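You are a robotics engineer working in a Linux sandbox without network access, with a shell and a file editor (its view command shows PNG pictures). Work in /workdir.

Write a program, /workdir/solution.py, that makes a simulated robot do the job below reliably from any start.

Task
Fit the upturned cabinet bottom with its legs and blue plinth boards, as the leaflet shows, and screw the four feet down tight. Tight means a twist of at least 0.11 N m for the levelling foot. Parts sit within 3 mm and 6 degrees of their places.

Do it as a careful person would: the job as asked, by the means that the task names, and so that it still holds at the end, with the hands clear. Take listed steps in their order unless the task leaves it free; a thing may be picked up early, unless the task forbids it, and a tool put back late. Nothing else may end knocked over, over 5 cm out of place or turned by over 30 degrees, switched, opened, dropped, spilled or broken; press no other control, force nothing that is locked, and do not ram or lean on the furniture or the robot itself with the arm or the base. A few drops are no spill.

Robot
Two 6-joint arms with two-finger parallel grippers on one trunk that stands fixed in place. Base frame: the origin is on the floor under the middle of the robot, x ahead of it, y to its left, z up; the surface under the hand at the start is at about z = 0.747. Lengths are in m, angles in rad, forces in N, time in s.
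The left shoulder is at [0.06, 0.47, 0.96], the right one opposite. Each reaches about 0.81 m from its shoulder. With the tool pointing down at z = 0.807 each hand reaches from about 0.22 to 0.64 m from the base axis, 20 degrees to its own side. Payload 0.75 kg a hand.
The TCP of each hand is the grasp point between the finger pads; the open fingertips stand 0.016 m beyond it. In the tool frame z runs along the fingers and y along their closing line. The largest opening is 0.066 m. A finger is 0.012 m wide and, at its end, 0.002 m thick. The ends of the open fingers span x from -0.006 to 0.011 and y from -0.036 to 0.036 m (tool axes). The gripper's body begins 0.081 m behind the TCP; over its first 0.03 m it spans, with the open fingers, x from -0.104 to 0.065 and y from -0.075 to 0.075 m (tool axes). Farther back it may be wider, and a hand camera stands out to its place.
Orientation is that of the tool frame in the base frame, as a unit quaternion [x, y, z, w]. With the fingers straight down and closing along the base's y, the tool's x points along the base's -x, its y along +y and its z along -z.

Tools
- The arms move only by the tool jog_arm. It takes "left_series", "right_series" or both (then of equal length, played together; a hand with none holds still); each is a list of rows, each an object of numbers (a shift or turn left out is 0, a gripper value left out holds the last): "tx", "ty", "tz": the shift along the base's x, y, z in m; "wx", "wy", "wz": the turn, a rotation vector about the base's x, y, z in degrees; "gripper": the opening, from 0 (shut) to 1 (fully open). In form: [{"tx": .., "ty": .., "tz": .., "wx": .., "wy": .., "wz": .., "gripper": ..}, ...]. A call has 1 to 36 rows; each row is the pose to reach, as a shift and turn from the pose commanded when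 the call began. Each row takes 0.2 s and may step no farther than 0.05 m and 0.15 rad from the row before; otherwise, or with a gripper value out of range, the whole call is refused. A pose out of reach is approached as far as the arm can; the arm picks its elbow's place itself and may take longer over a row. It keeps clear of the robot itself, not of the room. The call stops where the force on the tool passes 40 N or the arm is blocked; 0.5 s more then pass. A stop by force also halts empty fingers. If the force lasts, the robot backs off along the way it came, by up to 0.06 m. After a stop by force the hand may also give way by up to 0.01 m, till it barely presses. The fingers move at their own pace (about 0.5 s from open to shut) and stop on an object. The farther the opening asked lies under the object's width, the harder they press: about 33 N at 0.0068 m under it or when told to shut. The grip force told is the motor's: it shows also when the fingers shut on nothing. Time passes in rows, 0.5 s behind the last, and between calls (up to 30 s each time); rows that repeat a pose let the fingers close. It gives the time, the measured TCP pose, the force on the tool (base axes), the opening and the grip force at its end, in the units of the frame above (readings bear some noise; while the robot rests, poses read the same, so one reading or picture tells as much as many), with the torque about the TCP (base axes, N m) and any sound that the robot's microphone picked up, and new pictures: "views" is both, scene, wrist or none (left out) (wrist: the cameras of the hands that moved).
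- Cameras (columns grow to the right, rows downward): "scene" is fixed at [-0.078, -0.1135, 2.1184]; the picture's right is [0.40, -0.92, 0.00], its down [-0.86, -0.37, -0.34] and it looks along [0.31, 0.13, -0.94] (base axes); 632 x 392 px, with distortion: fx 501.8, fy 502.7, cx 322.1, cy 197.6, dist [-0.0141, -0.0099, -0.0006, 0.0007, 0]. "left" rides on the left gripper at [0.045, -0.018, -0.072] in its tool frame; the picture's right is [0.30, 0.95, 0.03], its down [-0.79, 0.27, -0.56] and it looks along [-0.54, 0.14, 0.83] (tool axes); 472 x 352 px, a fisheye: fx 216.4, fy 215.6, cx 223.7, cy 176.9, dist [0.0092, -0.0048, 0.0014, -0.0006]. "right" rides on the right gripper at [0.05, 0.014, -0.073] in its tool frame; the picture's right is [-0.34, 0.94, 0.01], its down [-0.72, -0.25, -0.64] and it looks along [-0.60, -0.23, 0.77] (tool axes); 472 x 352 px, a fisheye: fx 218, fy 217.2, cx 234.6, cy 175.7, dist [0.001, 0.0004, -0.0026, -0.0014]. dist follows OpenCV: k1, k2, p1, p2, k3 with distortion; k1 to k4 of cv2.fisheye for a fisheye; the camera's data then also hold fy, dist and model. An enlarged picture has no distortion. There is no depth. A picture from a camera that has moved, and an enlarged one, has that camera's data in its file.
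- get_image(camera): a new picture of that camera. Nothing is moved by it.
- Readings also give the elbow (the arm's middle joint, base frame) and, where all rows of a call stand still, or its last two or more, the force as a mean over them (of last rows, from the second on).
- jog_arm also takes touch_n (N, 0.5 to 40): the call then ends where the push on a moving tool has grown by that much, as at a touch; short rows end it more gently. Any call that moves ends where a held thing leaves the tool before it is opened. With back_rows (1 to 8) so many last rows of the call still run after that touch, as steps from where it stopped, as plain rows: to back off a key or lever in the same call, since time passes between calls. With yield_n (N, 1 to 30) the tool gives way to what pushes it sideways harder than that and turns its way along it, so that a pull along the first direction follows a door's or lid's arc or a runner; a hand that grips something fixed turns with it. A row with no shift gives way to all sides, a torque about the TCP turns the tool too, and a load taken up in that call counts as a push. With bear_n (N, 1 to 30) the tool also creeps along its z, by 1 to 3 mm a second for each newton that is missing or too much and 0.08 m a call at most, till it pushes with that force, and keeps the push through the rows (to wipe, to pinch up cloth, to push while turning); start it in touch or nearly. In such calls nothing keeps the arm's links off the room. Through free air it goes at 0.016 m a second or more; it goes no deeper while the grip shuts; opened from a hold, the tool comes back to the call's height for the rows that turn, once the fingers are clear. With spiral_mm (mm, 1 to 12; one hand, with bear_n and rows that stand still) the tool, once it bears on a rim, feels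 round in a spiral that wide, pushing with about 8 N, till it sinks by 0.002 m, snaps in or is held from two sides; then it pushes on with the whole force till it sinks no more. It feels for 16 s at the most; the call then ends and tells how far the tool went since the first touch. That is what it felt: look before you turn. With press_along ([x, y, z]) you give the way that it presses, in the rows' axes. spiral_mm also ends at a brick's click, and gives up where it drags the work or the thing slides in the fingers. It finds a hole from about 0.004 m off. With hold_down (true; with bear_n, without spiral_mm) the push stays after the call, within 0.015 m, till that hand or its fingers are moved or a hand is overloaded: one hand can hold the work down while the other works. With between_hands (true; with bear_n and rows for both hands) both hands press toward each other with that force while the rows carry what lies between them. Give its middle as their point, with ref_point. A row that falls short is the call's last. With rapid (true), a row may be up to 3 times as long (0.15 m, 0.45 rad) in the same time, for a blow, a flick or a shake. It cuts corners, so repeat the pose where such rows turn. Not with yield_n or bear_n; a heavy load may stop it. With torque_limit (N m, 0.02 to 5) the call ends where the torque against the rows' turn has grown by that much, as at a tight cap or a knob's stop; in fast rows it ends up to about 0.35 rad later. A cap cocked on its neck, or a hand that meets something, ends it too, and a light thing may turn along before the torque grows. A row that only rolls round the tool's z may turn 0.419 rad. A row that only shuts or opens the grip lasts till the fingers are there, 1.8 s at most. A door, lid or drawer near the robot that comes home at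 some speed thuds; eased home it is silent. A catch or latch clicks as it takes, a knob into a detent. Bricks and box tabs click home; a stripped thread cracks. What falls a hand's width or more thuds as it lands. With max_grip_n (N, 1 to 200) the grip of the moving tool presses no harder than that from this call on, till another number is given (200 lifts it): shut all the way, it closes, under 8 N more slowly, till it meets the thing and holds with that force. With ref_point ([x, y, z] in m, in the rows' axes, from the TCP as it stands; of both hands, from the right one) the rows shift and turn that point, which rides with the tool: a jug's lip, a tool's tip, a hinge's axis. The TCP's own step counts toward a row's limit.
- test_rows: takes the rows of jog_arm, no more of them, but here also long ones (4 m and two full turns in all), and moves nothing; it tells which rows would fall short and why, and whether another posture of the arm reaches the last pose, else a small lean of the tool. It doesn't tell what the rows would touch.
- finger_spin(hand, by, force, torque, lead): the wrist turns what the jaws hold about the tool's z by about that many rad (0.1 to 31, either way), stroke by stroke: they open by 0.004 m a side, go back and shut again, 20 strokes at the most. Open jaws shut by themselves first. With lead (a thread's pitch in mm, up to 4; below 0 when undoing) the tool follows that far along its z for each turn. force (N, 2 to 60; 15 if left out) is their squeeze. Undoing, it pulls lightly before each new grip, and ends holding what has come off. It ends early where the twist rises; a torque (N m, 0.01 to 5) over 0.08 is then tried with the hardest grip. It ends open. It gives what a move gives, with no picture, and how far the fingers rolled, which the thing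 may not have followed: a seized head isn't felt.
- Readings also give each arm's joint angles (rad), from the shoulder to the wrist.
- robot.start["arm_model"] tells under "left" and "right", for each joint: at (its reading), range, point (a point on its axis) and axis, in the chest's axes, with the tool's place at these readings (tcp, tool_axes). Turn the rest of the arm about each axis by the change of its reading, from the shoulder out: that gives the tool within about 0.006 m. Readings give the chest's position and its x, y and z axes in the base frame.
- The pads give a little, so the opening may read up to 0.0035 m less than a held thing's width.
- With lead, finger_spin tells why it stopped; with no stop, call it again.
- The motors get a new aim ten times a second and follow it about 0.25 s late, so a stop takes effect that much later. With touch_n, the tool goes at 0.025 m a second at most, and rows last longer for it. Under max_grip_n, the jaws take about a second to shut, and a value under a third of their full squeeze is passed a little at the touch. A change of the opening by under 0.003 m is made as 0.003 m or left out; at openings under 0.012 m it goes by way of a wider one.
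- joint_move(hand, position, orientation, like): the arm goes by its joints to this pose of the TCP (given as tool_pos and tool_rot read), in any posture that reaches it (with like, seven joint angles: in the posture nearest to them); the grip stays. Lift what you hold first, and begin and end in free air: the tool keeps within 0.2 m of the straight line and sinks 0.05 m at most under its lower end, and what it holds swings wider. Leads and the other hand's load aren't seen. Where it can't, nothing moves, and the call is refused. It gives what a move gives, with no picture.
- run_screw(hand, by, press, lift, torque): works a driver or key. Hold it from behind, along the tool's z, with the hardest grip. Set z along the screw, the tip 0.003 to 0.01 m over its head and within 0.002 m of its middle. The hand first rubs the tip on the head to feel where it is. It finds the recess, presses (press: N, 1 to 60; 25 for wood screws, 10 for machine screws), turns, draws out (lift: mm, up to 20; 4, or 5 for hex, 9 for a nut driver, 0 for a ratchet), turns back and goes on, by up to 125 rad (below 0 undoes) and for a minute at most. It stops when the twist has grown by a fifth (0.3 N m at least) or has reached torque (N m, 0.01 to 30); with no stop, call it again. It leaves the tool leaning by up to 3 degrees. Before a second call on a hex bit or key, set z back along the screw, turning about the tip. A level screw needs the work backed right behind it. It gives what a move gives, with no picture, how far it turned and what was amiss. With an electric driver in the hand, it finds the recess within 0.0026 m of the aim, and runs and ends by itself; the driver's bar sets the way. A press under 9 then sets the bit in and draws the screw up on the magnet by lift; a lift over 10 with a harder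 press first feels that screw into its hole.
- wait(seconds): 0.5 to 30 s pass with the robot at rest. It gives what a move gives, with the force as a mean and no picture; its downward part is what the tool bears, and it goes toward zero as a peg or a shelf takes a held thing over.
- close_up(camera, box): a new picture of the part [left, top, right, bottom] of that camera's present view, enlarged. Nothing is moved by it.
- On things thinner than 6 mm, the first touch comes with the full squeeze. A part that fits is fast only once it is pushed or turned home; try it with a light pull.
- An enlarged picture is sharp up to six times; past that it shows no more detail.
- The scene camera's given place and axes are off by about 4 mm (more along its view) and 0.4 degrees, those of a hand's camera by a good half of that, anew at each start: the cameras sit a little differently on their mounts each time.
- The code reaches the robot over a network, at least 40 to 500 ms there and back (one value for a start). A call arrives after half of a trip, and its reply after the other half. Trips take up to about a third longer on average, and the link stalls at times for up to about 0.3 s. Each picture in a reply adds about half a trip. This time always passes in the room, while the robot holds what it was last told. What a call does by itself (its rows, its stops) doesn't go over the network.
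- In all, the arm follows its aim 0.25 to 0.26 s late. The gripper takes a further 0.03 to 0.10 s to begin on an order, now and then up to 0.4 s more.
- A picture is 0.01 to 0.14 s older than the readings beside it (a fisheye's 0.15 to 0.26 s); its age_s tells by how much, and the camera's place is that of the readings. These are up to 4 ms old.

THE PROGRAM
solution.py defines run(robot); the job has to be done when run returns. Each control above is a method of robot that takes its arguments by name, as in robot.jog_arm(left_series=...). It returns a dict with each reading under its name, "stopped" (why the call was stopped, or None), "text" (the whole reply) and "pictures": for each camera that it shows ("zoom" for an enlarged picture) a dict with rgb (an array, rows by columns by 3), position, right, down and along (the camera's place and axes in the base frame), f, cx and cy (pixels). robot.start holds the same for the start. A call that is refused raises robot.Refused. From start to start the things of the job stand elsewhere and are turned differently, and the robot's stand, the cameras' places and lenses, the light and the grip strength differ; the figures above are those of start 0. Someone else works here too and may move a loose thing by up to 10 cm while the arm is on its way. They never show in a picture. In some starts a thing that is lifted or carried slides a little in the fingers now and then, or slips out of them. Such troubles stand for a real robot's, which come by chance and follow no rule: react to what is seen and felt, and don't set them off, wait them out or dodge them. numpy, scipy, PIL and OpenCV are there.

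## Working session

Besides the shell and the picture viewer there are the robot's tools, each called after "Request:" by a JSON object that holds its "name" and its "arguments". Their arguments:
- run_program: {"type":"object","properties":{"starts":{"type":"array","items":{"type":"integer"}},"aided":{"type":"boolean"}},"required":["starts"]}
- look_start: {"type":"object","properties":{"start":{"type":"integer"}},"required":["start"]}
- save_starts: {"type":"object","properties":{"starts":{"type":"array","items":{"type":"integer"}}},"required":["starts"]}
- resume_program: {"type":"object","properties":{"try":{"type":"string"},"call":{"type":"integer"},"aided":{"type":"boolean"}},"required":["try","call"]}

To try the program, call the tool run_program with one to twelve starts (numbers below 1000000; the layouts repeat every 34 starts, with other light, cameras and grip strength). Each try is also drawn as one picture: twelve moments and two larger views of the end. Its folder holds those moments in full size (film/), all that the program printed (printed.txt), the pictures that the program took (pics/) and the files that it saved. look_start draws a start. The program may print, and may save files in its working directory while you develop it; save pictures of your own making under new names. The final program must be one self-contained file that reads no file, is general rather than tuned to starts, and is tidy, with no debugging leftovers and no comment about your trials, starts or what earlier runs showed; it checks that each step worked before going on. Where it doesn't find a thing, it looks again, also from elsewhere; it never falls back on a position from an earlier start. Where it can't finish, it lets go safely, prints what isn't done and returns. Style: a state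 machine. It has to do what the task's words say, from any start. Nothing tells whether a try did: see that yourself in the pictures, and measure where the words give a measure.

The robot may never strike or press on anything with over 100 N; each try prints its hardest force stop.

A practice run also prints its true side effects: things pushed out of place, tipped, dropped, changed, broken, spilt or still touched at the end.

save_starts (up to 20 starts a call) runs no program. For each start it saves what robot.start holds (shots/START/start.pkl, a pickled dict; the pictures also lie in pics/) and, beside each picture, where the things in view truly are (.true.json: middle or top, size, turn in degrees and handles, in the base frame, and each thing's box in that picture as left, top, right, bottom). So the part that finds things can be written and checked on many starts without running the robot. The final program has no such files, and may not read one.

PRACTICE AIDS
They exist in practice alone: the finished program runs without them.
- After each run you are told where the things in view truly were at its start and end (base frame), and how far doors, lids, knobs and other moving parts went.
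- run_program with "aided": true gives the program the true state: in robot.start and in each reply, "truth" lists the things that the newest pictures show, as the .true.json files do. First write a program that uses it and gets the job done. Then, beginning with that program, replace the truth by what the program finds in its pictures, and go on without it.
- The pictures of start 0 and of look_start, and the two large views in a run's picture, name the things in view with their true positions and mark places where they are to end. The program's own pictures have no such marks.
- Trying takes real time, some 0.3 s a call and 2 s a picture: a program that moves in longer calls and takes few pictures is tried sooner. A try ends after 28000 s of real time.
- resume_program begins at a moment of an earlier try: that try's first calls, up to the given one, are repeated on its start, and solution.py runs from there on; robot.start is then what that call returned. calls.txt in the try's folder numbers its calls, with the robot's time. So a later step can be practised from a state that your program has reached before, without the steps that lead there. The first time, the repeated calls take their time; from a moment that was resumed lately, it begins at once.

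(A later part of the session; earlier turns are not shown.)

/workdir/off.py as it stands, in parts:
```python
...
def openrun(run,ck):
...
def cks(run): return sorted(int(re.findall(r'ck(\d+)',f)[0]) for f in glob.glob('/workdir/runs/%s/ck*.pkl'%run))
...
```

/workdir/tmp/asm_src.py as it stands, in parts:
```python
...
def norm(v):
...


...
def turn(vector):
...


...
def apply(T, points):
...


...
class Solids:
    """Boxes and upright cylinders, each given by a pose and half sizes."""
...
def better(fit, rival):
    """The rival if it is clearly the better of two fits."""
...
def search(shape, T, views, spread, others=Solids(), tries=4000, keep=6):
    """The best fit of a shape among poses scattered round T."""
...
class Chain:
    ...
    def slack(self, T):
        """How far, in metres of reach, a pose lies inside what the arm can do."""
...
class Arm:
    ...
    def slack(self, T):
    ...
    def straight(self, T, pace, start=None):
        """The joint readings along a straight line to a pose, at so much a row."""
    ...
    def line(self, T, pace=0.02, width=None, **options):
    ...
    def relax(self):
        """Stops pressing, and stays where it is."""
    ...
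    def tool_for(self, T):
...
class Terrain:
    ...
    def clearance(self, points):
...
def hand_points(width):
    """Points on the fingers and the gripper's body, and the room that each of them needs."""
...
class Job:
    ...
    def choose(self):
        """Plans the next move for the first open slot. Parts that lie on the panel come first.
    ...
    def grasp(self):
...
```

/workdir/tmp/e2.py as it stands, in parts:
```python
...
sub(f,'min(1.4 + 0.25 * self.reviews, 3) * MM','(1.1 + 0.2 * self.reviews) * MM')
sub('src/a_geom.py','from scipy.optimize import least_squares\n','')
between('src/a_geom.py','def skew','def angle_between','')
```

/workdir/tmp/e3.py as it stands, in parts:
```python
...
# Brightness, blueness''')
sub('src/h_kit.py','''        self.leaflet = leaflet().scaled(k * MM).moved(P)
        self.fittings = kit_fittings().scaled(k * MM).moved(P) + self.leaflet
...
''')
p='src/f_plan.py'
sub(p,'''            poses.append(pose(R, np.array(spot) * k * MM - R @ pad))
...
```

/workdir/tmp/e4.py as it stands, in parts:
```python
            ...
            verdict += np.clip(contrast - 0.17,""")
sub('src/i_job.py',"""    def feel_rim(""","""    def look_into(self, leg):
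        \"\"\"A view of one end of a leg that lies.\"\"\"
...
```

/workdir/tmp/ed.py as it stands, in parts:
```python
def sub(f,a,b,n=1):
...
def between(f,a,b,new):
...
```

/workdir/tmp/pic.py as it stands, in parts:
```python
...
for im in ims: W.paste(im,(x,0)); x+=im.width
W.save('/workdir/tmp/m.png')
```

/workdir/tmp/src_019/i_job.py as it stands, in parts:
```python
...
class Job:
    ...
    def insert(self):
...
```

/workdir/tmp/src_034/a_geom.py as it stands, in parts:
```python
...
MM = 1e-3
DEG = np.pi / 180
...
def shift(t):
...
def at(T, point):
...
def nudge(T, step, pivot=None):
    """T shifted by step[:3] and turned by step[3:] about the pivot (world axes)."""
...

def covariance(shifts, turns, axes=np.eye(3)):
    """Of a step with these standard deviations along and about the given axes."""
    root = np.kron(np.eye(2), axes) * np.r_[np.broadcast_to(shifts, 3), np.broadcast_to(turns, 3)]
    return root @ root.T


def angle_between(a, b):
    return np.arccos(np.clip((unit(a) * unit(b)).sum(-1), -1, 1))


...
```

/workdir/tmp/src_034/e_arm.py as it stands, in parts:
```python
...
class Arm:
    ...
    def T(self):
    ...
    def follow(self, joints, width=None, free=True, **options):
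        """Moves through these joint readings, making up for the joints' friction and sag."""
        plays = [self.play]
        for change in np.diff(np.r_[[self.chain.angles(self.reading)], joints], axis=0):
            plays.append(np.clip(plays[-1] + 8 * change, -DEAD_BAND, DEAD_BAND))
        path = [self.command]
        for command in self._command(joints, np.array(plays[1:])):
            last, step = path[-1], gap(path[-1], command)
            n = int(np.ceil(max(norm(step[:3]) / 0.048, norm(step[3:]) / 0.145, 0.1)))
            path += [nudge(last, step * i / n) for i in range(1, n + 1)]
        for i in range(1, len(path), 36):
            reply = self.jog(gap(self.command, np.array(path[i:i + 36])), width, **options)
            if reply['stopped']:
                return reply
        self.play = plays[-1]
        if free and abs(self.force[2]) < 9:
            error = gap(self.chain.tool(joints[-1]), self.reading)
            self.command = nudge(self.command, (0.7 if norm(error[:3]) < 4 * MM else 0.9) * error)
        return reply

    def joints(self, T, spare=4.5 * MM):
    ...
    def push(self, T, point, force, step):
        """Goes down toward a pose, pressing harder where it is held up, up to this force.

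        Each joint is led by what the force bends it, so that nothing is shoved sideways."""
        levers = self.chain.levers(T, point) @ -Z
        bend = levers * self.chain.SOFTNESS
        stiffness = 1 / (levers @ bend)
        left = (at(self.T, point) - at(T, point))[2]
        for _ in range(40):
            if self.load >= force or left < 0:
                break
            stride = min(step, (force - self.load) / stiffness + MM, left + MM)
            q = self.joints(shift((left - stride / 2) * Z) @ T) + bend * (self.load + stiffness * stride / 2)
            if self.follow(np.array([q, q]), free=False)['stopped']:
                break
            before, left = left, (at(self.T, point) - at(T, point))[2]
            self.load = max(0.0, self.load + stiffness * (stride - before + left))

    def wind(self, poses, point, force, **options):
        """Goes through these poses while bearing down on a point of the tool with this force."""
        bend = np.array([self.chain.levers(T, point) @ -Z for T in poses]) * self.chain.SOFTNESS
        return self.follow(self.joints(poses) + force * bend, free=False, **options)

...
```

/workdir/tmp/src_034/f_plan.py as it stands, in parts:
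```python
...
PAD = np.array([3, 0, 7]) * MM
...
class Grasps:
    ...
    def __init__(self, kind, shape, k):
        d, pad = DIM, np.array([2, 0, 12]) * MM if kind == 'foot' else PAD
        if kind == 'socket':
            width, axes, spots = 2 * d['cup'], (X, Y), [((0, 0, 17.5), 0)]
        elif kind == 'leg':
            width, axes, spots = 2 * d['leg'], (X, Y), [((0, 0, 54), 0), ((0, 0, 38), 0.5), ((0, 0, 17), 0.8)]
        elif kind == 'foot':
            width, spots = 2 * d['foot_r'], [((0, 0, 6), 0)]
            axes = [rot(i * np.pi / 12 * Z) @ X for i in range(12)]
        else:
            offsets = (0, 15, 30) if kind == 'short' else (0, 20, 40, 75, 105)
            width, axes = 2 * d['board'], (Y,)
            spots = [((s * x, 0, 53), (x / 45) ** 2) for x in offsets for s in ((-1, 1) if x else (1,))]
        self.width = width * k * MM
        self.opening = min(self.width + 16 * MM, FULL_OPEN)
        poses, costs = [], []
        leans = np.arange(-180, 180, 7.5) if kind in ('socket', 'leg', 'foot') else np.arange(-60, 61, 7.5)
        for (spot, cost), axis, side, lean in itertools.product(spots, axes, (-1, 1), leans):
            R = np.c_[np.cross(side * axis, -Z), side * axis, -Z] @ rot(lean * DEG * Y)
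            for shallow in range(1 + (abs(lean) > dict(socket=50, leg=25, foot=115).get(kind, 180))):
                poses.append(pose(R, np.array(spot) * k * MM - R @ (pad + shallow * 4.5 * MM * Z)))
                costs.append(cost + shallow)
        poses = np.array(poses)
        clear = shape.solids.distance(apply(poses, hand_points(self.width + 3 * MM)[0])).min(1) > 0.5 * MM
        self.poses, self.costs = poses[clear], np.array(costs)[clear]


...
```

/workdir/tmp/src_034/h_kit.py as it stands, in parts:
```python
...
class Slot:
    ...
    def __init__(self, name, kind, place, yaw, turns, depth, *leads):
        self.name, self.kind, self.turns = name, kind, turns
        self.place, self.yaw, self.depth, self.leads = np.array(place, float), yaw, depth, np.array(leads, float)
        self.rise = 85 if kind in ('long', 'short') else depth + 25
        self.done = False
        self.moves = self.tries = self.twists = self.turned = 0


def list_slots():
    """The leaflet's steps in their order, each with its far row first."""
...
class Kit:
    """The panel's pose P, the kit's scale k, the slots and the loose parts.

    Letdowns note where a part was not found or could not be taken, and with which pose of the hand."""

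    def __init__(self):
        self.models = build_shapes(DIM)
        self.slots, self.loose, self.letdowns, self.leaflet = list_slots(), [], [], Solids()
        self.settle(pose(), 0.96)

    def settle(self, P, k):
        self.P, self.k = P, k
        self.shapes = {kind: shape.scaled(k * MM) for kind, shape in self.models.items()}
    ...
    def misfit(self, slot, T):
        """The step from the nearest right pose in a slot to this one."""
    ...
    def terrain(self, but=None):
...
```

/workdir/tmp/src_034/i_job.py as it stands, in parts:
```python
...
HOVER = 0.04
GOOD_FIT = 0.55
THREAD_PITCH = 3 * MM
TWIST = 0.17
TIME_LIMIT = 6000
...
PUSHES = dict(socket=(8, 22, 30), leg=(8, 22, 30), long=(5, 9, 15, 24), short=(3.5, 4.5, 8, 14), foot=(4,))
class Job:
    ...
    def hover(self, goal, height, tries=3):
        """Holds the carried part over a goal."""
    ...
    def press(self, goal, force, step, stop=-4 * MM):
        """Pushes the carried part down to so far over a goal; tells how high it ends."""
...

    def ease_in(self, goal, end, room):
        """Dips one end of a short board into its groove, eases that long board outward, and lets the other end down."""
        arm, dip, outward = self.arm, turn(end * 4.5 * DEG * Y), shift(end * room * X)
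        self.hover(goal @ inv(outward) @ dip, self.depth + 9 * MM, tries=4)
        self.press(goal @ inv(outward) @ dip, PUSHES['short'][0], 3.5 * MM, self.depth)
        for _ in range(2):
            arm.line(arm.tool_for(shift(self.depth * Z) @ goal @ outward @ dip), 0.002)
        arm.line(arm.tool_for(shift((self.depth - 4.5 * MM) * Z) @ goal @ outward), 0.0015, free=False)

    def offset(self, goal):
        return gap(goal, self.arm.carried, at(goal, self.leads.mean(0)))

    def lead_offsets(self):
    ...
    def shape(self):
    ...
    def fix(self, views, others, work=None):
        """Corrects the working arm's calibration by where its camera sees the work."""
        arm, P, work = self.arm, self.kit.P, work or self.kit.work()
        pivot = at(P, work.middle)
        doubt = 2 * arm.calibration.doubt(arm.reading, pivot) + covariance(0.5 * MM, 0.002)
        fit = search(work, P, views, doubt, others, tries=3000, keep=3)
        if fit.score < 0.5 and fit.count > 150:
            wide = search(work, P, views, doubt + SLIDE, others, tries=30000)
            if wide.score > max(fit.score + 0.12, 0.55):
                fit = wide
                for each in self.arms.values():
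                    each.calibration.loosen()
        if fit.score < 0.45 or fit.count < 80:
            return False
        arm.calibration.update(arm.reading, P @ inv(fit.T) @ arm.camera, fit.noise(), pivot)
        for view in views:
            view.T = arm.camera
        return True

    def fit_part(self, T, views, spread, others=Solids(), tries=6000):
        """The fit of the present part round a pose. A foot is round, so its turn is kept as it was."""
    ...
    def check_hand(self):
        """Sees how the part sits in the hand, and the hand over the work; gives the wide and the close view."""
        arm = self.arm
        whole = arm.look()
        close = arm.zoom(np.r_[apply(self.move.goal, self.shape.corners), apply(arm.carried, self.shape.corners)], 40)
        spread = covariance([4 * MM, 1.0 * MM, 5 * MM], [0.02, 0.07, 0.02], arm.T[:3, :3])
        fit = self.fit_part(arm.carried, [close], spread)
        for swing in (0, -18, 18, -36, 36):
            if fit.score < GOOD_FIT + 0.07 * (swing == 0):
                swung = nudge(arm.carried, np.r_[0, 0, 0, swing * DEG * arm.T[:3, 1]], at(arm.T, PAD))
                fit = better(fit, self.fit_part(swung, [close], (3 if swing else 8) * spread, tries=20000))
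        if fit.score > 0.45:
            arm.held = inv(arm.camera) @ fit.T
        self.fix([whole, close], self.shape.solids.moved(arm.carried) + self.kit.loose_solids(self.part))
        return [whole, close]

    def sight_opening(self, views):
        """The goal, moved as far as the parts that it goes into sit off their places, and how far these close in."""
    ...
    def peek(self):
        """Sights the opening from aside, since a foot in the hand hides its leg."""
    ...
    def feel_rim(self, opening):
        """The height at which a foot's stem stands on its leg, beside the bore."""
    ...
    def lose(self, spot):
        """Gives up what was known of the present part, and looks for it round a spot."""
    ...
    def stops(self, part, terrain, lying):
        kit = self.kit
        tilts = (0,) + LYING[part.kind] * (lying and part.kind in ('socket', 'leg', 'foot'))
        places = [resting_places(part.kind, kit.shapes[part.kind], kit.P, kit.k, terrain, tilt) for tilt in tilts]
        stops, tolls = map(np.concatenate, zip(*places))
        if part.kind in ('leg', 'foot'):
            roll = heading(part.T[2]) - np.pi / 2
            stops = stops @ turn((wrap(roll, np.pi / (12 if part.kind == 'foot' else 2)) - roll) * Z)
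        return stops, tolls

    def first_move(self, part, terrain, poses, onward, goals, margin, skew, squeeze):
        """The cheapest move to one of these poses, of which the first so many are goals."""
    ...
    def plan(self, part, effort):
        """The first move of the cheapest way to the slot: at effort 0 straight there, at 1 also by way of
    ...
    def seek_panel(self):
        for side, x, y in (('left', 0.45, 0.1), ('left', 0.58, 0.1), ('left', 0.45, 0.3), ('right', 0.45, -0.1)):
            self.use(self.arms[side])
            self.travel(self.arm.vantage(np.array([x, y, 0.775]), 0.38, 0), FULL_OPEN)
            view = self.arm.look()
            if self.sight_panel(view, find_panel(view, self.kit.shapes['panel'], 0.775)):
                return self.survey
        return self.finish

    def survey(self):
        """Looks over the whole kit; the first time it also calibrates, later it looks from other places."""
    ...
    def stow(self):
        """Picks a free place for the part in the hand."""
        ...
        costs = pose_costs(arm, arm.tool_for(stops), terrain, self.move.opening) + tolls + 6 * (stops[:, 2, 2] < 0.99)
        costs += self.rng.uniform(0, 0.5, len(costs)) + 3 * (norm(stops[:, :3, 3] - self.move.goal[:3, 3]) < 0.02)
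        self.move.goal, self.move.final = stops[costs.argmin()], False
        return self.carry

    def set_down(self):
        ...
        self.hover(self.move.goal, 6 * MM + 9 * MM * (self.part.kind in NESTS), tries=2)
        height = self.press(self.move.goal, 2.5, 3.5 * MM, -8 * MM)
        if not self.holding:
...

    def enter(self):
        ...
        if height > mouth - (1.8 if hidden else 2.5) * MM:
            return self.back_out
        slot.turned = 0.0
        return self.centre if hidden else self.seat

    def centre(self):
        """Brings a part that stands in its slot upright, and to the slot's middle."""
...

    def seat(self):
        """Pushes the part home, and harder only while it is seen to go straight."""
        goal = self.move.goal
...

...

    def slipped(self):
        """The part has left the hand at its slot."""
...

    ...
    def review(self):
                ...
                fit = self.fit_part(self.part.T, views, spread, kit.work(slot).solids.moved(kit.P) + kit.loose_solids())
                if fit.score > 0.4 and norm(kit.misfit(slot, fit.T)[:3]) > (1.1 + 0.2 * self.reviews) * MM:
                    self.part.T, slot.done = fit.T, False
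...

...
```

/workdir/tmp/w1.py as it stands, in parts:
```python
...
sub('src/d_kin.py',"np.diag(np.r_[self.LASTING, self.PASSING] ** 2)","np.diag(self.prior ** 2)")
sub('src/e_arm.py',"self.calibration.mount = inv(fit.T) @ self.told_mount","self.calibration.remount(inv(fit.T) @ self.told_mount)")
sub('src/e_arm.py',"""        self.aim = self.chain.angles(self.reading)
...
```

```bash
cd /workdir && cat src/g_find.py; for r in 034_start48 034_start56 034_start58 031_start88; do awk '/^REVIEW/{f=1;next} /^[A-Z]/{f=0} f&&/see (foot|long|short)/{printf "%s%s/%s ",substr($2,1,1),$3,$4}' runs/$r/trace.txt | cut -c1-330; echo; done
```

```text
# ---------------------------------------------------------------- finding the panel and the parts

def find_panel(view, shape, level):
    """The panel's pose: a pale rectangle with its holes, sought in the picture as seen from above."""
    pitch, k = 3 * MM, shape.solids.half[0, 0] / DIM['panel_x']
    x, y = np.meshgrid(np.arange(0.05, 0.9, pitch), np.arange(-0.5, 0.7, pitch), indexing='ij')
    ground = np.stack([x, y, np.full_like(x, level)], -1)
    uv = view.project(ground)
    valid = (view.usable(uv) & (view.sample(view.hidden_by(view.fingers).astype(np.float32), uv) == 0)).astype(np.float32)
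    top = view.sample(view.tone, uv)
    pale = np.log(np.maximum(1.5 * top.min(-1) - 0.5 * top.max(-1), 0) + 30)
    cells = np.stack(np.meshgrid(*[np.arange(-62, 63) * pitch / k] * 2, indexing='ij'), -1)

    def mean(image, region):
        region = region.astype(np.float32) / region.sum()
        share = cv2.filter2D(valid, -1, region, borderType=cv2.BORDER_CONSTANT)
        return cv2.filter2D(image * valid, -1, region, borderType=cv2.BORDER_CONSTANT) / np.maximum(share, 0.01), share

    yaws = np.arange(0, 180, 3) * DEG
    scores = []
    for yaw in yaws:
        outside = (abs(cells @ rot(yaw * Z)[:2, :2]) - [DIM['panel_x'], DIM['panel_y']]).max(-1)
        inner, shown = mean(pale, outside < -16)
        scatter = np.sqrt(np.maximum(mean(pale ** 2, outside < -16)[0] - inner ** 2, 0))
        border, share = mean(pale, (outside > 4) & (outside < 24))
        scores.append(np.where(np.minimum(share, shown) > 0.55, (inner - border) / (scatter + 0.1), -1))
    best, which = np.max(scores, 0), np.argmax(scores, 0)
    peaks = np.argwhere(best == cv2.dilate(best, np.ones((15, 15))))
    peaks = peaks[np.argsort(-best[tuple(peaks.T)])[:3]]
    spread = covariance([10 * MM, 10 * MM, 15 * MM], [0.05, 0.05, 0.04])
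    fits = [search(shape, pose(rot(yaws[which[i, j]] * Z), ground[i, j]), [view], spread, tries=20000)
            for i, j in peaks if best[i, j] >= best.max() / 2]
    return max(fits, key=lambda fit: fit.score * min(1, fit.count / 200), default=Fit(pose()))


def find_leaflet(kit, views):
    """The leaflet that leans behind the kit board, found by its side edges, with a margin round it."""
    def fit(half):
        sheet = block((-half, -1, 0), (half, 0, 290), ANY, 6)
        sheet.edges = sheet.edges[(sheet.edges[:, 1] > -0.5) & (sheet.edges[:, 5] > 0.5)]
        return search(sheet.scaled(MM), guess, views, spread, tries=8000, keep=4), half + 4
    guess = kit.P @ pose(rot(38.5 * DEG * X), np.array([0, -160, TABLE_Z]) * kit.k * MM)
    spread = covariance([50 * MM, MM, 0.5 * MM], [0.004, 0.002, 0.003], kit.P[:3, :3])
    best, half = max(map(fit, (200, 207, 214)), key=lambda pair: pair[0].score)
    return Solids.box((-half, -4, 0), (half, 0, 380)).scaled(MM).moved(best.T)


def bore_shows(kit, T, views, others):
    """Above zero where the views show a bore in the top of a leg with this pose, below where they show none."""
    rings = [outline(share * DIM['bore_r'], 12)[0] + DIM['leg_z'] * Z for share in (0.3, 0.6, 1.3)]
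    points, verdict = apply(T, np.vstack(rings) * kit.k * MM), 0.0
    for view in views:
        sight, uv = view.eye - points.mean(0), view.project(points)
        clear = view.usable(uv) & ~(others + view.fingers).hide(view.eye, points)
        if unit(sight) @ T[:3, 2] > 0.3 and clear.mean() > 0.9:
            tones = view.sample(view.tone, uv).mean(1) + 10
            contrast = np.quantile(abs(np.log(tones[:24] / np.median(tones[24:]))), 0.8)
            verdict += np.clip(contrast - 0.17, -0.1, 0.1) * (sight @ T[:3, 2]) / norm(sight) ** 3
    return verdict


# Brightness, blueness and greenness of each material, as logarithms against the kit board:
# on an upright face, on one that looks up, and their spread.
PAINTS = np.array([[(-0.95, 0.07, -0.050), (-0.45, 0.12, -0.070), (0.36, 0.10, 0.040)],
                   [(-0.20, 0.15, -0.060), (0.25, 0.21, -0.080), (0.25, 0.08, 0.035)],
                   [(-0.58, 0.43, -0.040), (-0.10, 0.52, -0.040), (0.28, 0.15, 0.045)],
                   [(-0.22, -0.16, -0.030), (0.55, -0.07, -0.060), (0.28, 0.10, 0.035)]])
WAYS = all_ways(200)


class Template:
    """What a part shows toward each direction: points on its edges, on its faces and just beside it."""

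    def __init__(self, shape):
        self.middle = shape.middle
        self.materials = np.intersect1d(shape.faces[:, 6], range(4)).astype(int)
        solids, rng = shape.solids, np.random.default_rng(0)
        cloud = rng.uniform(shape.points.min(0), shape.points.max(0), (400, 3))
        self.core = cloud[solids.distance(cloud) < 0][:14]
        grown = Solids(solids.T, solids.half + 2.5 * MM, solids.is_round)
        edges, faces, beside = [], [], []
        for way in WAYS:
            eye = self.middle + 0.4 * way
            shown = shape.edges[seen_edges(shape, pose(), eye), :6]
            runs = unit(np.cross(shown[:, 3:], way))
            edges.append(self.draw(shown, ((runs @ runs.T) ** 12).sum(1) ** -0.8, 96))
            shown = shape.faces[seen_faces(shape, pose(), eye)]
            faces.append(self.draw(shown, abs(shown[:, 3:6] @ way), 64))
            ring = (edges[-1][:, :3] + 6 * MM * unit(np.cross(rng.normal(size=(3, 96, 3)), way))).reshape(-1, 3)
            beside.append(thin(ring[~grown.hide(eye, 2 * ring - eye)], 24, True))
        self.edges, self.faces, self.beside = np.array(edges), np.array(faces), np.array(beside)

    @staticmethod
    def draw(rows, weights, count):
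        return rows[np.searchsorted(np.cumsum(weights) / weights.sum(), (np.arange(count) + 0.5) / count)]


class Scout:
    """Seeks parts in views whose cameras are known, by their edges and colours."""

    CELL = 6 * MM
    WORTH = dict(long=2.2, short=1.2, leg=1.0, socket=0.9, foot=1.0)

    def __init__(self, kit, views, spot=None, radius=0.0):
        self.kit, self.views, self.close = kit, views, spot is not None
        self.low, self.high = np.array([-0.56, -0.26, -0.03]), np.array([0.56, 0.3, 0.11])
        if self.close:
            self.low[:2], self.high[:2] = at(inv(kit.P), spot)[:2] + [[-radius], [radius]]
        self.rng = np.random.default_rng(len(views))
        self.free, self.paints = [], []
        for view in views:
            free = ~(view.blind | view.hidden_by(view.fingers))
            self.free.append(np.pad(free, 1))
            self.paints.append(np.pad(self.paint_maps(view, free), ((1, 1), (1, 1), (0, 2), (0, 0))))

    def paint_maps(self, view, free):
        """For each material, upright and looking up: the log odds that a pixel shows it."""
        uv = np.stack(np.indices(free.shape)[::-1], -1)
        x, y, _ = np.moveaxis(apply(inv(self.kit.P), view.on_level(uv, self.kit.point(0, 0, MAT_Z)[2])), -1, 0) / MM
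        tone = np.log(view.tone + 5) @ np.array([[1 / 3, -1, -0.5], [1 / 3, 0, 1], [1 / 3, 1, -0.5]], np.float32)
        area = free & (abs(x) < 480) & (abs(y - 25) < 220)
        mat = tone[area & (abs(x) < 350) & (abs(y - 25) < 150) & ((abs(x) > 145) | (abs(y) > 100))]
        maps = np.zeros(free.shape + (4, 2), np.float32)
        if len(mat) > 500:
            tone = tone - np.median(mat[mat[:, 2] > np.median(mat[:, 2])], 0) + [0, 0, 0.015]
            for material, up in np.ndindex(4, 2):
                like = np.exp(-0.5 * norm((tone - PAINTS[material, up]) / PAINTS[material, 2]) ** 2)
                maps[..., material, up] = np.log(0.1 + like / (like[area].mean() + 0.1 * like + 1e-3))
        return maps

    def explain(self, solids):
        """Takes the pixels that these solids cover out of the search."""
        for view, free in zip(self.views, self.free):
            free[1:-1, 1:-1] &= ~view.hidden_by(solids)

    def evidence(self, kind, poses, tolerance=1):
        """How well the views bear out a part at each pose; tolerance is in pixels."""
        template = self.kit.template(kind)
        total, seen = np.zeros((2, len(poses)))
        for view, free, paint in zip(self.views, self.free, self.paints):
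            uv = view.project(at(poses, template.middle))
            index = np.flatnonzero((abs(uv - view.size / 2) < view.size / 2 + 20).all(1))
            T = poses[index]
            sight = at(inv(T), view.eye) - template.middle
            way, weight = (sight @ WAYS.T).argmax(1), np.minimum(0.4 / norm(sight), 1) ** 2
            edges, faces, beside = (rows[way, ::tolerance] for rows in (template.edges, template.faces, template.beside))
            votes, cells = edge_votes(view, edges, T, tolerance)
            lines = ((votes - 0.36 - 0.05 * tolerance) * free[cells]).mean(1)
            seen[index] += weight * free[cells].mean(1)
            cells = view.cells(view.project(apply(T, faces[..., :3])))
            up = (faces[..., 3:6] * T[:, None, 2, :3]).sum(2) > 0.45
            colours = (paint[cells + (faces[..., 6].astype(int), up.astype(int))] * free[cells]).mean(1)
            cells = view.cells(view.project(apply(T, beside)))
            spill = (paint[cells][:, :, template.materials].max((2, 3), initial=0) * free[cells]).mean(1)
            total[index] += weight * np.maximum(5 * lines + 0.6 * colours - 0.8 * spill, -0.6)
        sunk = self.kit.depth_in_ground(apply(poses, self.kit.shapes[kind].corners)).max(1)
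        return (2 * total / np.sqrt(seen + 0.5) - 0.6 * (poses[:, 2, 2] < 0.9999)
                - np.maximum(sunk - 3 * MM * tolerance, 0) / (5 * MM) - self.kit.mistrust(kind, poses))

    def seeds(self, kind, tilted, count):
        """Random poses of a part at rest, where the pictures show its colours."""
        kit, template, rng = self.kit, self.kit.template(kind), self.rng
        grid = np.stack(np.meshgrid(*map(np.arange, self.low, self.high, [self.CELL] * 3), indexing='ij'), -1)
        points = apply(kit.P, grid.reshape(-1, 3))
        votes = -9.0 * kit.leaflet.hide(kit.point(0, 0, 400), points)
        for view, free, paint in zip(self.views, self.free, self.paints):
            odds = cv2.GaussianBlur(paint[:, :, template.materials].max((2, 3), initial=-1.5) * free, (0, 0), 2)
            votes += odds[view.cells(view.project(points))]
        votes = np.clip(votes, -3, 2.5).reshape(grid.shape[:3])
        weights = np.exp(np.minimum(votes[:, :, 2:12].max(2), 2.5)).ravel()
        n = 12 * count
        centres = grid[:, :, 0].reshape(-1, 3)[rng.choice(len(weights), n, p=weights / weights.sum())]
        tilts = rng.uniform(-np.pi, np.pi, (n, 1)) * np.eye(3)[rng.integers(1 + (kind == 'socket'), size=n)]
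        tilts[::2] = np.outer(rng.choice(LYING[kind], n // 2) * DEG, X)
        R = rot(rng.uniform(-np.pi, np.pi, (n, 1)) * Z) @ rot(tilted * tilts)
        centres[:, 2] = rng.uniform(TABLE_Z, 0, n) * MM - (R[:, 2] @ (kit.shapes[kind].corners - template.middle).T).min(1)
        poses = pose(R, centres - R @ template.middle)
        cells = np.clip(np.rint((apply(poses, template.core) - self.low) / self.CELL).astype(int), 0, np.array(votes.shape) - 1)
        scores = votes[tuple(cells.T)].mean(0)
        _, place = np.unique(np.rint(centres[:, :2] / 0.015) @ [1000, 1], return_inverse=True)
        order = np.lexsort((-scores, place))
        rank = np.arange(n) - np.searchsorted(place[order], place[order])
        return kit.P @ poses[order[np.argsort(rank / (0.002 * count) - scores[order])[:count]]]

    def distinct(self, kind, poses, scores, count, each):
        """The best poses, of which only so many may lie at one place."""
        order = np.argsort(-scores)[:10 * count + 3000]
        centres = at(poses[order], self.kit.shapes[kind].middle)
        chosen = []
        while len(order) and len(chosen) < count:
            near = norm(centres - centres[0]) < 0.02
            chosen += list(order[near][:each])
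            order, centres = order[~near], centres[~near]
        return poses[chosen]

    def climb(self, kind, poses, rounds):
        """Improves poses by random steps; those that stand upright stay so."""
        shape = self.kit.shapes[kind]
        swing = min(0.3, 0.012 / norm(shape.corners - shape.middle).max())
        scatter = np.array([1.5 * MM / swing, 5 * MM, 4 * MM, 0.3, swing, swing])
        for tolerance, size, count, each in rounds:
            poses = self.distinct(kind, poses, self.evidence(kind, poses, tolerance), count, each)
            steps = self.rng.normal(size=(24, len(poses), 6)) * scatter * size * (self.rng.random((24, len(poses), 6)) < 0.6)
            steps[:2] = 0
            steps[1, :, 5] = np.pi / 2
            steps[:, poses[:, 2, 2] > 0.9999, 3:5] = 0
            poses = (poses @ nudge(pose(), steps.reshape(-1, 6), shape.middle).reshape(24, -1, 4, 4)).reshape(-1, 4, 4)
        return self.distinct(kind, poses, self.evidence(kind, poses), 12, 1)

    def candidates(self, kind, tilted):
        in_slots = [shift(height * MM * Z) @ self.kit.homes(slot)[0] for slot in self.kit.slots
                    if slot.kind == kind and not slot.done for height in np.arange(0, slot.depth, 3)]
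        return self.climb(kind, np.r_[self.seeds(kind, tilted, 30000 if tilted else 15000), in_slots],
                          ((3, 1, 200, 10), (2, 0.6, 100, 6), (2, 0.5, 60, 4), (1, 0.3, 40, 3), (1, 0.2, 24, 2)))

    def polish(self, kind, T):
        """The best pose of a part that lies about here, upright or not."""
        middle = self.kit.shapes[kind].middle
        steps = self.rng.normal(size=(3000, 6)) * [5 * MM, 5 * MM, 8 * MM, 0.5, 0.5, 0.5]
        steps[1500:, 3:] = np.outer(self.rng.uniform(-np.pi, np.pi, 1500), T[:3, 0])
        rounds = ((2, 0.8, 20, 20), (1, 0.5, 12, 12)) + ((1, 0.3, 6, 6), (1, 0.15, 4, 4)) * 2
        best = np.array([self.climb(kind, poses, rounds)[0] for poses in (T[None], nudge(T, steps, at(T, middle)))])
        return best[self.evidence(kind, best).argmax()]

    def find(self, wanted):
        """Up to the wanted number of parts of each kind: the clear ones first, then those that lie askew."""
        wanted, found = dict(wanted), []
        for tilts, least in (((0,), 3.5), ((0, 1), 1.0 if self.close else 2.2)):
            pool = {kind: np.concatenate([self.candidates(kind, t) for t in tilts]) for kind in wanted if wanted[kind]}
            while any(wanted.values()):
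                scores = {kind: self.evidence(kind, pool[kind]) for kind in wanted if wanted[kind]}
                scores = {kind: s for kind, s in scores.items() if s.max() > least}
                if not scores:
                    break
                kind = max(scores, key=lambda kind: self.WORTH[kind] * scores[kind].max())
                T = self.polish(kind, pool[kind][scores[kind].argmax()])
                if kind in ('short', 'leg') and T[2, 2] < 0:
                    T = T @ self.kit.shapes[kind].flip
                found.append(Part(kind, T, self.evidence(kind, T[None])[0], self.close))
                self.explain(self.kit.shapes[kind].solids.moved(T))
                wanted[kind] -= 1
        return found
f0.72/568 f0.71/525 f0.67/458 f0.75/324 l0.67/1023 l0.71/467 s0.86/228 s0.89/199 

f0.68/567 f0.70/538 f0.68/377 f0.76/308 f0.70/566 f0.70/533 f0.74/345 f0.74/308 l0.71/1035 l0.71/406 s0.85/243 s0.85/203 

f0.66/571 f0.65/574 f0.65/435 f0.76/420 f0.69/581 f0.66/574 f0.68/438 f0.76/413 l0.67/1219 l0.66/625 s0.74/240 s0.86/269 

f0.59/588 f0.64/595 f0.72/500 f0.67/372 f0.72/570 f0.64/615 f0.70/483 f0.67/372 l0.55/1125 l0.71/555 s0.87/260 s0.86/209 
```

```bash
cd /workdir && cat > tmp/e1.py <<'E'
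import sys; sys.path.insert(0,'/workdir/tmp')
from ed import *
between('src/a_geom.py','def covariance','def angle_between','''def covariance(shifts, turns, axes=np.eye(3), lever=(0, 0, 0)):
    """Of a step with these standard deviations along and about the given axes, at the end of a lever."""
    root = np.kron(np.eye(2), axes) * np.r_[np.broadcast_to(shifts, 3), np.broadcast_to(turns, 3)]
    root[:3] += np.cross(root[3:].T, lever).T
    return root @ root.T


''')
# load
sub('src/e_arm.py','''        plays = [self.play]
''','''        plays, self.load = [self.play], 0.0
''')
between('src/e_arm.py','            if self.load >= force or left < 0:','    def wind','''            load = self.load
            if load >= force or left < 0:
                break
            stride = min(step, (force - load) / stiffness + MM, left + MM)
            q = self.joints(shift((left - stride / 2) * Z) @ T) + bend * (load + stiffness * stride / 2)
            if self.follow(np.array([q, q]), free=False)['stopped']:
                break
            before, left = left, (at(self.T, point) - at(T, point))[2]
            self.load = max(0.0, load + stiffness * (stride - before + left))

''')
sub('src/f_plan.py','''for s in ((-1, 1) if x else (1,))]
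''','''for s in ((-1, 1) if x else (1,))]
            spots += [((0, 0, 62), 2)]
''')
between('src/i_job.py',"        spread = covariance([4 * MM, 1.0 * MM, 5 * MM]","        if fit.score > 0.45:",'''        views, pad = [close, whole][:len(self.leads)], at(arm.T, PAD)
        spread = covariance([3.5 * MM, 0.8 * MM, 4 * MM], [0.016, 0.13, 0.016], arm.T[:3, :3],
                            at(arm.carried, self.shape.middle) - pad)
        fit = self.fit_part(arm.carried, views, spread)
        for swing in (0, -18, 18, -36, 36):
            if fit.score < GOOD_FIT + 0.07 * (swing == 0 or len(views) > 1):
                swung = nudge(arm.carried, np.r_[0, 0, 0, swing * DEG * arm.T[:3, 1]], pad)
                wider = spread + (2 if swing else 7) * covariance([4 * MM, MM, 5 * MM], 0.02, arm.T[:3, :3])
                fit = better(fit, self.fit_part(swung, views, wider, tries=20000))
''')
E
python tmp/e1.py; python tt.py 034_start56 30 62 | grep -v "see work" | cut -c1-120; python tt.py 034_start35 470 500 | cut -c1-120
```

```text
see socket 0.79 180 [-0.4 0.5 1.5 0.1 0.2 0.0] #30
see socket 0.57 196 [-0.3 1.7 2.0 2.5 -1.1 0.2] #30
GRASP #30
grip 0.0 -> 30.7 F [-3.7 4.9 4.9] [-0.6 1.7 -1.3 0.3 0.2 0.1]
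CARRY #32
see socket 0.75 164 [0.1 -0.9 0.9 0.5 0.3 0.3] #36
see panel 0.77 278 [-0.0 -1.5 -1.9 0.2 -0.3 -0.1] #36
ENTER #36
hover 17.4 [0.8 3.2 13.8 0.5 -0.1 -0.3] F [-10.2 5.0 0.9] #37
see socket 0.75 164 [0.1 -0.0 0.0 0.9 -0.0 0.2] #39
see panel 0.51 189 [-1.8 1.7 -0.9 0.2 0.2 -0.3] #39
opening [-0.0 -0.0 0.0 0.0 0.0 0.0] pinch -0.0
hover 13.9 [0.1 -0.4 14.8 -0.3 -0.0 0.3] F [2.2 -2.4 2.2] #42
press 8 to 2.4 [0.1 -0.1 10.7 0.1 -0.2 0.1] F [0.9 -0.2 10.4] load 8.8 #47
BACK_OUT #47
ENTER #49
hover 17.4 [0.3 1.5 15.0 -0.1 -0.1 0.1] F [2.3 -1.4 1.6] #50
see socket 0.75 164 [-0.0 -0.0 -0.0 -0.1 0.0 0.0] #52
see panel 0.96 190 [0.4 -1.0 1.6 -0.1 -0.1 0.2] #52
opening [-0.0 -0.0 0.0 0.0 0.0 0.0] pinch -0.0
hover 13.9 [0.5 0.7 15.2 0.1 -0.0 -0.0] F [-10.9 5.2 1.0] #55
press 9 to 2.4 [-0.4 0.6 0.9 0.2 -0.1 -0.0] F [-10.4 5.3 2.1] load 2.2 #60
SEAT #60
press 2 to -8.0 [-0.9 1.0 2.0 0.2 0.1 0.2] F [0.1 0.9 8.3] load 3.4 #470
RELEASE #470
grip 20.9 -> 21.0 F [0.5 2.5 -0.5]
CHOOSE #473
APPROACH #473 left short board left cost 1.7 final True lean 30/30 at [291.5 -85.2 789.7]
see short 0.83 145 [1.2 1.7 0.7 0.2 -0.5 -0.2] #478
see short 0.81 143 [-0.6 -0.4 -0.1 -0.0 0.0 -0.0] #481
GRASP #481
grip 0.0 -> 11.2 F [1.9 -3.6 1.6] [-1.1 -0.3 -3.0 0.1 -0.1 0.0]
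CARRY #483
see short 0.33 114 [6.5 -4.8 -4.7 -0.1 -0.5 0.9] #487
see short 0.73 136 [8.5 -4.1 -27.6 -0.2 -0.2 0.2] #487
see work 0.62 1812 [0.6 0.3 0.2 -0.0 -0.1 0.1] #487
ENTER #487
hover 77.3 [-3.2 0.2 74.6 0.0 0.1 -0.1] F [4.2 -2.1 1.7] #488
see short 0.78 127 [2.1 -0.9 -1.0 -1.9 -3.2 0.0] #490
see work 0.64 1470 [0.6 0.1 -0.4 -0.0 -0.1 -0.0] #490
see long 0.75 501 [0.2 0.1 -0.0 -0.0 -0.1 -0.0] #490
see long 0.77 108 [0.3 0.2 0.0 0.0 -0.0 0.1] #490
opening [0.2 -0.1 0.0 0.0 0.0 -0.1] pinch -0.1
hover 78.3 [1.0 -0.1 76.7 0.1 -0.1 0.1] F [-2.7 0.9 0.3] #491
press 4 to 69.3 [1.0 1.3 66.3 0.4 -0.1 0.0] F [13.0 -6.2 -0.9] load 0.2 #495
eased -1 0.8 [0.3 -0.5 69.1 -0.7 0.2 0.4] F [-14.3 7.7 -2.5]
```

```bash
cd /workdir && cat > tmp/e2.py <<'E'
import sys; sys.path.insert(0,'/workdir/tmp')
from ed import *
F='src/i_job.py'
between(F,'    def ease_in(','        self.hover(goal @ inv(outward)','''    def ease_in(self, goal, end, room):
        """Dips one end of a short board into its groove, eases that long board outward, and lets the other end down."""
        arm, dips = self.arm, {e: turn(e * 4.5 * DEG * Y) for e in (end, -end)}
        end = max(dips, key=lambda e: min(self.slack_over(goal @ dips[e]), 0))
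        dip, outward = dips[end], shift(end * room * X)
''')
sub(F,'''    def offset(self, goal):
''','''    def slack_over(self, goal):
        return self.arm.slack(self.arm.tool_for(shift((self.depth + 9 * MM) * Z) @ goal))

    def within_reach(self, goal):
        """Whether the hand has the reach and the room to take the part to a goal, as it now holds it."""
        arm = self.arm
        room = self.kit.terrain(self.part).clearance(apply(arm.tool_for(goal), hand_points(arm.width)[0])).min()
        return room > -MM and self.slack_over(goal) > -4 * MM

    def offset(self, goal):
''')
sub(F,'''        if fit.score < 0.5 and fit.count > 150:
''','''        if fit.score < 0.58:
            fit = better(fit, search(work, P, views, 5 * doubt, others, tries=8000, keep=3))
        if fit.score < 0.5 and fit.count > 150:
''')
sub(F,'''        return stops, tolls

''','''        return stops, tolls + sum(8 * (norm(stops[:, :3, 3] - spot) < 0.04) for spot in kit.bumps)

''')
sub(F,'''        costs += self.rng.uniform(0, 0.5, len(costs)) + 3 * (norm(stops[:, :3, 3] - self.move.goal[:3, 3]) < 0.02)
''','''        costs += self.rng.uniform(0, 0.5, len(costs))
''')
between(F,'        height = self.press(self.move.goal, 2.5','    def centre','''        for force in (2.5, 5):
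            height = self.press(self.move.goal, force, 3.5 * MM, -8 * MM)
            if not self.holding:
                return self.lose(self.arm.T[:3, 3])
            if height < 6 * MM or self.slot.moves > 60:
                return self.release
        self.kit.bumps.append(self.move.goal[:3, 3])
        return self.stow

    def enter(self):
        """Lines the part up with its opening, and feels and sees whether it goes in."""
        arm, slot, goal, hidden = self.arm, self.slot, self.move.goal, self.slot.kind == 'foot'
        attempt = slot.tries % 9
        slot.tries += 1
        if attempt == 8 or norm(gap(arm.carried @ self.move.grasp, arm.T)[3:]) > 18 * DEG or not self.within_reach(goal):
            return self.stow
        opening = self.peek() if hidden else goal
        self.hover(opening, self.depth + 8 * MM, tries=1)
        views = self.check_hand()
        opening, pinch = (opening, 0) if hidden else self.sight_opening(views)
        mouth = self.feel_rim(opening) if hidden else self.depth
        aim = shift((attempt + 1) // 3 * 0.9 * MM * rot(2.4 * slot.tries * Z) @ X) @ opening
        if slot.kind == 'short':
            self.ease_in(aim, (-1) ** slot.tries, max(pinch / 2 + 0.8 * MM, 0))
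        else:
            self.hover(aim, mouth + 4.5 * MM, tries=4)
        for depth in (7, 14)[:len(self.leads)]:
            height = self.press(aim, PUSHES[slot.kind][0] * (1 + attempt / 8), 3.5 * MM, mouth - depth * MM)
            self.part.T = shift(height * Z) @ aim
            if not self.holding:
                return self.slipped
            if len(self.leads) > 1:
                self.check_hand()
                height = self.lead_offsets()[:, 2].max()
            if height > mouth - (1.8 if hidden else 2.5) * MM:
                return self.back_out
            if height < mouth - 6 * MM:
                break
        slot.turned = 0.0
        return self.centre if hidden else self.seat

''')
between(F,'''                break
        return self.back_out

    def back_out''','    def slipped','''                break
        self.slot.jams += 1
        inside = self.lead_offsets()[:, 2].max() < self.depth - 10 * MM
        return self.release if inside and self.slot.jams % 3 else self.back_out

    def back_out(self):
        """Lifts the part clear of its opening, in stages so that no sideways push drags the work along."""
        arm = self.arm
        arm.relax()
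        for _ in range(6):
            rise = self.depth + 8 * MM - self.lead_offsets()[:, 2].min()
            if rise > 4 * MM:
                arm.line(shift(min(rise, 0.02) * Z) @ arm.T, 0.005)
        return self.enter if self.holding else self.slipped

''')
sub(F,'"""Pushes the part home, and harder only while it is seen to go straight."""','"""Pushes the part home, and harder only while it is seen to go straight. If it sticks, it is taken afresh."""')
between(F,"                if fit.score > 0.4 and norm(kit.misfit","        return self.finish\n\n    def recover",'''                self.slot, self.part.T, misfit = slot, fit.T, norm(kit.misfit(slot, fit.T)[:3])
                if fit.score < 0.3 and fit.count > 100:
                    slot.done, slot.twists, slot.turned = False, 0, 0
                elif fit.score > 0.4 and misfit > (1.1 + 0.2 * self.reviews) * MM:
                    slot.done = False
                    slot.done = misfit < TOLERANCE and self.plan(self.part, 0).cost > 14
                    kit.loose += [self.part] * (not slot.done)
            if not all(slot.done for slot in kit.slots):
                return self.choose if self.reviews < 7 else self.finish
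''')
sub(F,"GOOD_FIT = 0.55\n","GOOD_FIT = 0.55\nTOLERANCE = 3 * MM\n")
K='src/h_kit.py'
sub(K,'self.moves = self.tries = self.twists','self.moves = self.tries = self.jams = self.twists')
sub(K,'self.slots, self.loose, self.letdowns, self.leaflet = list_slots(), [], [], Solids()','self.slots, self.leaflet = list_slots(), Solids()\n        self.loose, self.letdowns, self.bumps = [], [], []')
sub(K,'and with which pose of the hand."""','and with which pose of the hand.\n    Bumps are places where a part that was to be put down met something."""')
E
python tmp/e2.py; python tmp/lint.py | grep -v unused; python tt.py 034_start48 1050 1075 | cut -c1-200;  python tt.py 034_start56 1170 1225 | grep -v "see work" | cut -c1-200
```

```text
undefined x in top
undefined y in top
unknown attrs {'joint_move'}
never used set() lines 2279 longest 128
CENTRE #1051
centred [0.1 -0.3 2.3 0.5 0.2 0.4] F [-3.3 -4.2 1.8]
SCREW #1051
!! #1052 stopped in row 7 (right hand): the torque grew by the amount asked; the commanded pose is now the measured one
wind 95 rows, turned before 974 left [-1.0 0.8 2.8 -0.0 -0.3 -32.6] F [2.9 3.8 2.9] M [-0.01, 0.16, 0.28] w41.0 h 2.3
RELEASE #1052
grip 50.6 -> 51.0 F [3.2 3.9 0.6]
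VERIFY #1055
see work 0.61 945 [-0.3 0.7 2.7 0.2 -0.0 -0.5] #1057
see foot 0.67 362 [0.8 -0.6 -2.6 -0.0 0.5 -11.5] #1057
TRUE flB(0.4,-0.1,-0.6) nlB(-0.4,-0.9,0.4)t1 lsB(0.0,-1.9,-0.6) rsB(0.0,0.9,-0.6) flF(0.3,0.0,-0.0) frF(0.1,0.2,-0.0) nlF(-0.1,-0.2,-0.0) nrF(-0.3,-0.0,-0.0)
misfit [0.3 -0.5 0.3 -0.1 0.5 -1.3] True
CHOOSE #1057
REVIEW #1057
see work 0.64 713 [0.9 -0.5 -0.8 -0.1 -0.2 -0.3] #1063
see work 0.72 765 [0.1 0.1 -0.8 0.1 0.0 -0.2] #1066
see foot 0.72 568 [0.4 0.4 0.1 -0.5 0.2 -8.9] #1066
see foot 0.71 525 [0.8 0.6 0.2 -0.0 0.4 -11.1] #1066
see foot 0.67 458 [0.9 -0.2 0.2 -0.2 0.2 9.9] #1066
see foot 0.75 324 [0.6 0.7 0.1 -0.3 0.2 4.4] #1066
see long 0.67 1023 [0.1 0.4 0.2 -0.2 0.4 -0.5] #1066
see long 0.71 467 [0.6 0.1 0.1 0.1 -0.2 -0.7] #1066
see short 0.86 228 [1.5 0.0 -0.0 -0.0 0.3 0.2] #1066
see short 0.89 199 [-0.5 0.4 0.0 -0.1 -0.2 0.2] #1066
TRUE flB(0.4,-0.1,-0.6) nlB(-0.4,-0.9,0.4)t1 lsB(0.0,-1.9,-0.6) rsB(0.0,0.9,-0.6) flF(0.3,0.0,-0.0) frF(0.1,0.2,-0.0) nlF(-0.1,-0.2,-0.0) nrF(-0.3,-0.0,-0.0)
CHOOSE #1066
HUNT #1066
SURVEY #1066
see work 0.71 1020 [-0.2 -0.3 -0.1 0.0 -0.0 -0.2] #1068
see work 0.56 296 [0.3 -0.4 0.3 -0.1 -0.1 -0.0] #1070
see work 0.60 949 [0.6 0.2 0.5 0.0 -0.1 -0.1] #1072
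VERIFY #1171
see foot 0.76 362 [1.0 -0.7 -0.9 0.2 0.2 -0.0] #1173
TRUE flB(0.2,-0.6,-0.9) nlB(-0.6,-1.6,-0.9) lsB(-0.4,-3.3,-0.9) rsB(0.2,0.1,-0.9) flF(0.2,-2.9,0.4)t3 frF(0.1,0.5,-0.6) nlF(-1.0,-4.9,0.4)t4 nrF(-0.4,-0.2,-0.6)
misfit [0.0 -0.3 1.6 0.5 0.4 3.3] True
CHOOSE #1173
REVIEW #1173
see foot 0.68 567 [5.0 -1.3 0.4 0.3 0.8 11.5] #1179
see foot 0.70 538 [0.3 0.3 0.1 -0.2 0.4 -4.1] #1179
see foot 0.68 377 [5.9 -1.9 0.3 0.0 0.4 2.8] #1179
see foot 0.76 308 [0.4 0.1 0.1 -0.2 0.1 -3.3] #1179
TRUE flB(0.2,-0.6,-0.9) nlB(-0.6,-1.6,-0.9) lsB(-0.4,-3.3,-0.9) rsB(0.2,0.1,-0.9) flF(0.2,-2.9,0.4)t3 frF(0.1,0.5,-0.6) nlF(-1.0,-4.9,0.4)t4 nrF(-0.4,-0.2,-0.6)
CHOOSE #1179
APPROACH #1179 far left foot left cost 0.0 final True lean 0/1 at [578.7 197.0 837.3]
see foot 0.79 167 [-1.6 0.3 2.8 1.0 1.3 12.6] #1182
see foot 0.79 179 [-0.4 1.0 -0.7 0.9 0.6 12.5] #1186
GRASP #1186
grip 0.0 -> 38.9 F [-13.1 7.2 0.2] [-2.8 0.2 -2.9 0.3 0.8 -0.5]
CENTRE #1189
press 3 to 0.0 [-0.7 0.2 1.2 -0.1 0.2 -0.1] F [-13.1 6.1 2.0] load 3.9 #1194
centred [-0.7 0.2 1.2 -0.1 0.2 -0.1] F [-13.1 6.1 2.0]
RELEASE #1194
grip 48.7 -> 48.7 F [-6.4 3.4 -1.1]
VERIFY #1197
see foot 0.74 384 [0.6 0.7 -1.1 -0.1 -0.3 12.1] #1199
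TRUE flB(-0.2,-0.2,-0.4) nlB(0.5,-0.8,-0.4) lsB(0.4,-2.2,-0.4) rsB(0.1,0.2,-0.4) flF(0.2,0.3,-0.1) frF(-0.1,0.3,-0.1) nlF(-0.4,-2.5,-0.1)t2 nrF(-0.2,-0.3,-0.1)
misfit [0.0 0.1 1.3 -0.1 -0.3 0.0] True
CHOOSE #1199
APPROACH #1199 near left foot left cost 0.0 final True lean 0/0 at [509.5 213.0 837.2]
see foot 0.78 182 [-3.8 0.8 2.1 0.2 1.1 1.7] #1202
see foot 0.82 182 [0.1 0.1 -0.5 0.1 0.4 1.8] #1204
GRASP #1204
grip 0.0 -> 38.6 F [-1.3 0.6 2.4] [-0.7 0.7 -0.6 0.1 -0.0 -0.0]
CENTRE #1206
press 3 to 0.0 [0.0 0.4 0.9 0.1 0.2 -0.4] F [-5.1 3.0 6.4] load 3.8 #1210
centred [0.0 0.4 0.9 0.1 0.2 -0.4] F [-5.1 3.0 6.4]
RELEASE #1210
grip 48.7 -> 48.7 F [-4.2 2.3 0.1]
VERIFY #1213
see foot 0.75 364 [0.8 -0.0 -0.2 -0.1 0.1 2.0] #1215
TRUE flB(-0.2,-0.2,-0.4) nlB(0.5,-0.8,-0.4) lsB(0.4,-2.2,-0.4) rsB(0.1,0.2,-0.4) flF(0.2,0.3,-0.1) frF(-0.1,0.3,-0.1) nlF(0.1,-0.3,-0.1) nrF(-0.2,-0.3,-0.1)
misfit [0.2 -0.2 1.9 -0.1 0.4 -0.4] True
CHOOSE #1215
REVIEW #1215
see foot 0.70 566 [0.8 -0.1 0.3 0.0 0.2 -12.6] #1221
see foot 0.70 533 [0.4 0.3 0.1 -0.2 0.3 -4.1] #1221
see foot 0.74 345 [0.1 0.1 0.2 -0.2 -0.1 2.4] #1221
see foot 0.74 308 [0.4 0.4 0.1 -0.2 0.2 -2.8] #1221
see long 0.71 1035 [0.5 -0.1 0.3 -0.1 -0.1 -0.6] #1221
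see long 0.71 406 [0.6 0.7 0.0 -0.0 -0.1 -0.3] #1221
see short 0.85 243 [1.6 -0.3 0.2 0.1 0.3 -0.7] #1221
see short 0.85 203 [-0.2 0.3 0.0 -0.1 -0.3 -0.4] #1221
TRUE flB(-0.2,-0.2,-0.4) nlB(0.5,-0.8,-0.4) lsB(0.4,-2.2,-0.4) rsB(0.1,0.2,-0.4) flF(0.2,0.3,-0.1) frF(-0.1,0.3,-0.1) nlF(0.1,-0.3,-0.1) nrF(-0.2,-0.3,-0.1)
CHOOSE #1221
HUNT #1221
SURVEY #1221
```

```bash
cd /workdir && cat > tmp/t1.py <<'E'
import sys; sys.path.insert(0,'/workdir')
from off import *
def fixup(j):
    j.kit.bumps=[]; j.kit._grasps={}
    for s in j.kit.slots: s.jams=0
    return j
for run,c in (('034_start48',1066),('034_start56',1221)):
    j=fixup(openrun(run,c)); t=time.time(); s=j.choose(); m=j.move
    print(s.__name__,j.slot.name,m.cost,m.arm.side,m.grasp[:3,3]*1e3,m.grasp[2,2],m.opening,m.final,time.time()-t,j.plan(j.part,0).cost)
for run in '034_start35 034_start48 034_start56 034_start58'.split():
    tr=open('/workdir/runs/%s/trace.txt'%run).read(); o=[]
    for c in cks(run):
        if 'ENTER #%d '%c not in tr: continue
        j=fixup(openrun(run,c)); arm=j.arm
        if arm.held is None: continue
        goal=j.move.goal; room = j.kit.terrain(j.part).clearance(apply(arm.tool_for(goal), hand_points(arm.width)[0])).min()
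        o.append('%s%d:%.0f/%.0f%s'%(j.part.kind[:2],c,room*1e3,j.slack_over(goal)*1e3,'' if j.within_reach(goal) else '!!'))
    print(' '.join(o))
E
python tmp/t1.py
```

```text
approach left short board 3.0087530691808015 left [-2.06 -0.   68.68] -0.991444861373811 0.02783418463606834 True 0.11718082427978516 2.0087530691808015
approach left short board 4.855485652699945 left [-2.06 -0.   65.87] -0.99144486137381 0.027292743569871068 True 0.10841798782348633 3.8554856526999446
so37:5/8 so73:6/9 so109:6/31 so142:6/15 le176:20/23 le217:20/23 le271:21/51 le308:19/23 lo372:12/13 lo429:12/3 sh487:19/15 sh505:17/-1 sh522:19/22 sh609:4/-15!! sh624:1/19 sh654:-3/36!! sh693:-20/16!!
so34:6/51 so69:5/15 so106:8/108 so138:6/20 le173:20/80 le210:20/11 le244:14/6 le332:20/14 lo368:17/25 lo407:43/60 sh464:9/80 sh512:10/28 fo597:3/41 fo644:5/17 fo750:5/96 fo797:5/10
so36:5/17 so49:5/19 so82:6/13 so94:6/14 so126:7/79 so156:5/28 so167:5/28 le204:18/57 le237:21/27 le297:21/73 le359:20/18 lo410:12/13 lo452:37/78 sh507:12/41 sh576:6/8 sh595:4/17 sh613:2/27 fo659:4/74 fo742:3/24 fo846:5/73 fo894:3/25
so34:6/125 so61:6/71 so71:6/71 so100:7/112 so126:8/117 le155:21/133 le187:20/60 le219:18/109 le254:15/90 lo284:39/82 lo319:39/149 sh371:12/167 sh440:9/56 fo492:5/133 fo535:3/19 fo946:5/174 fo1040:4/129
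```

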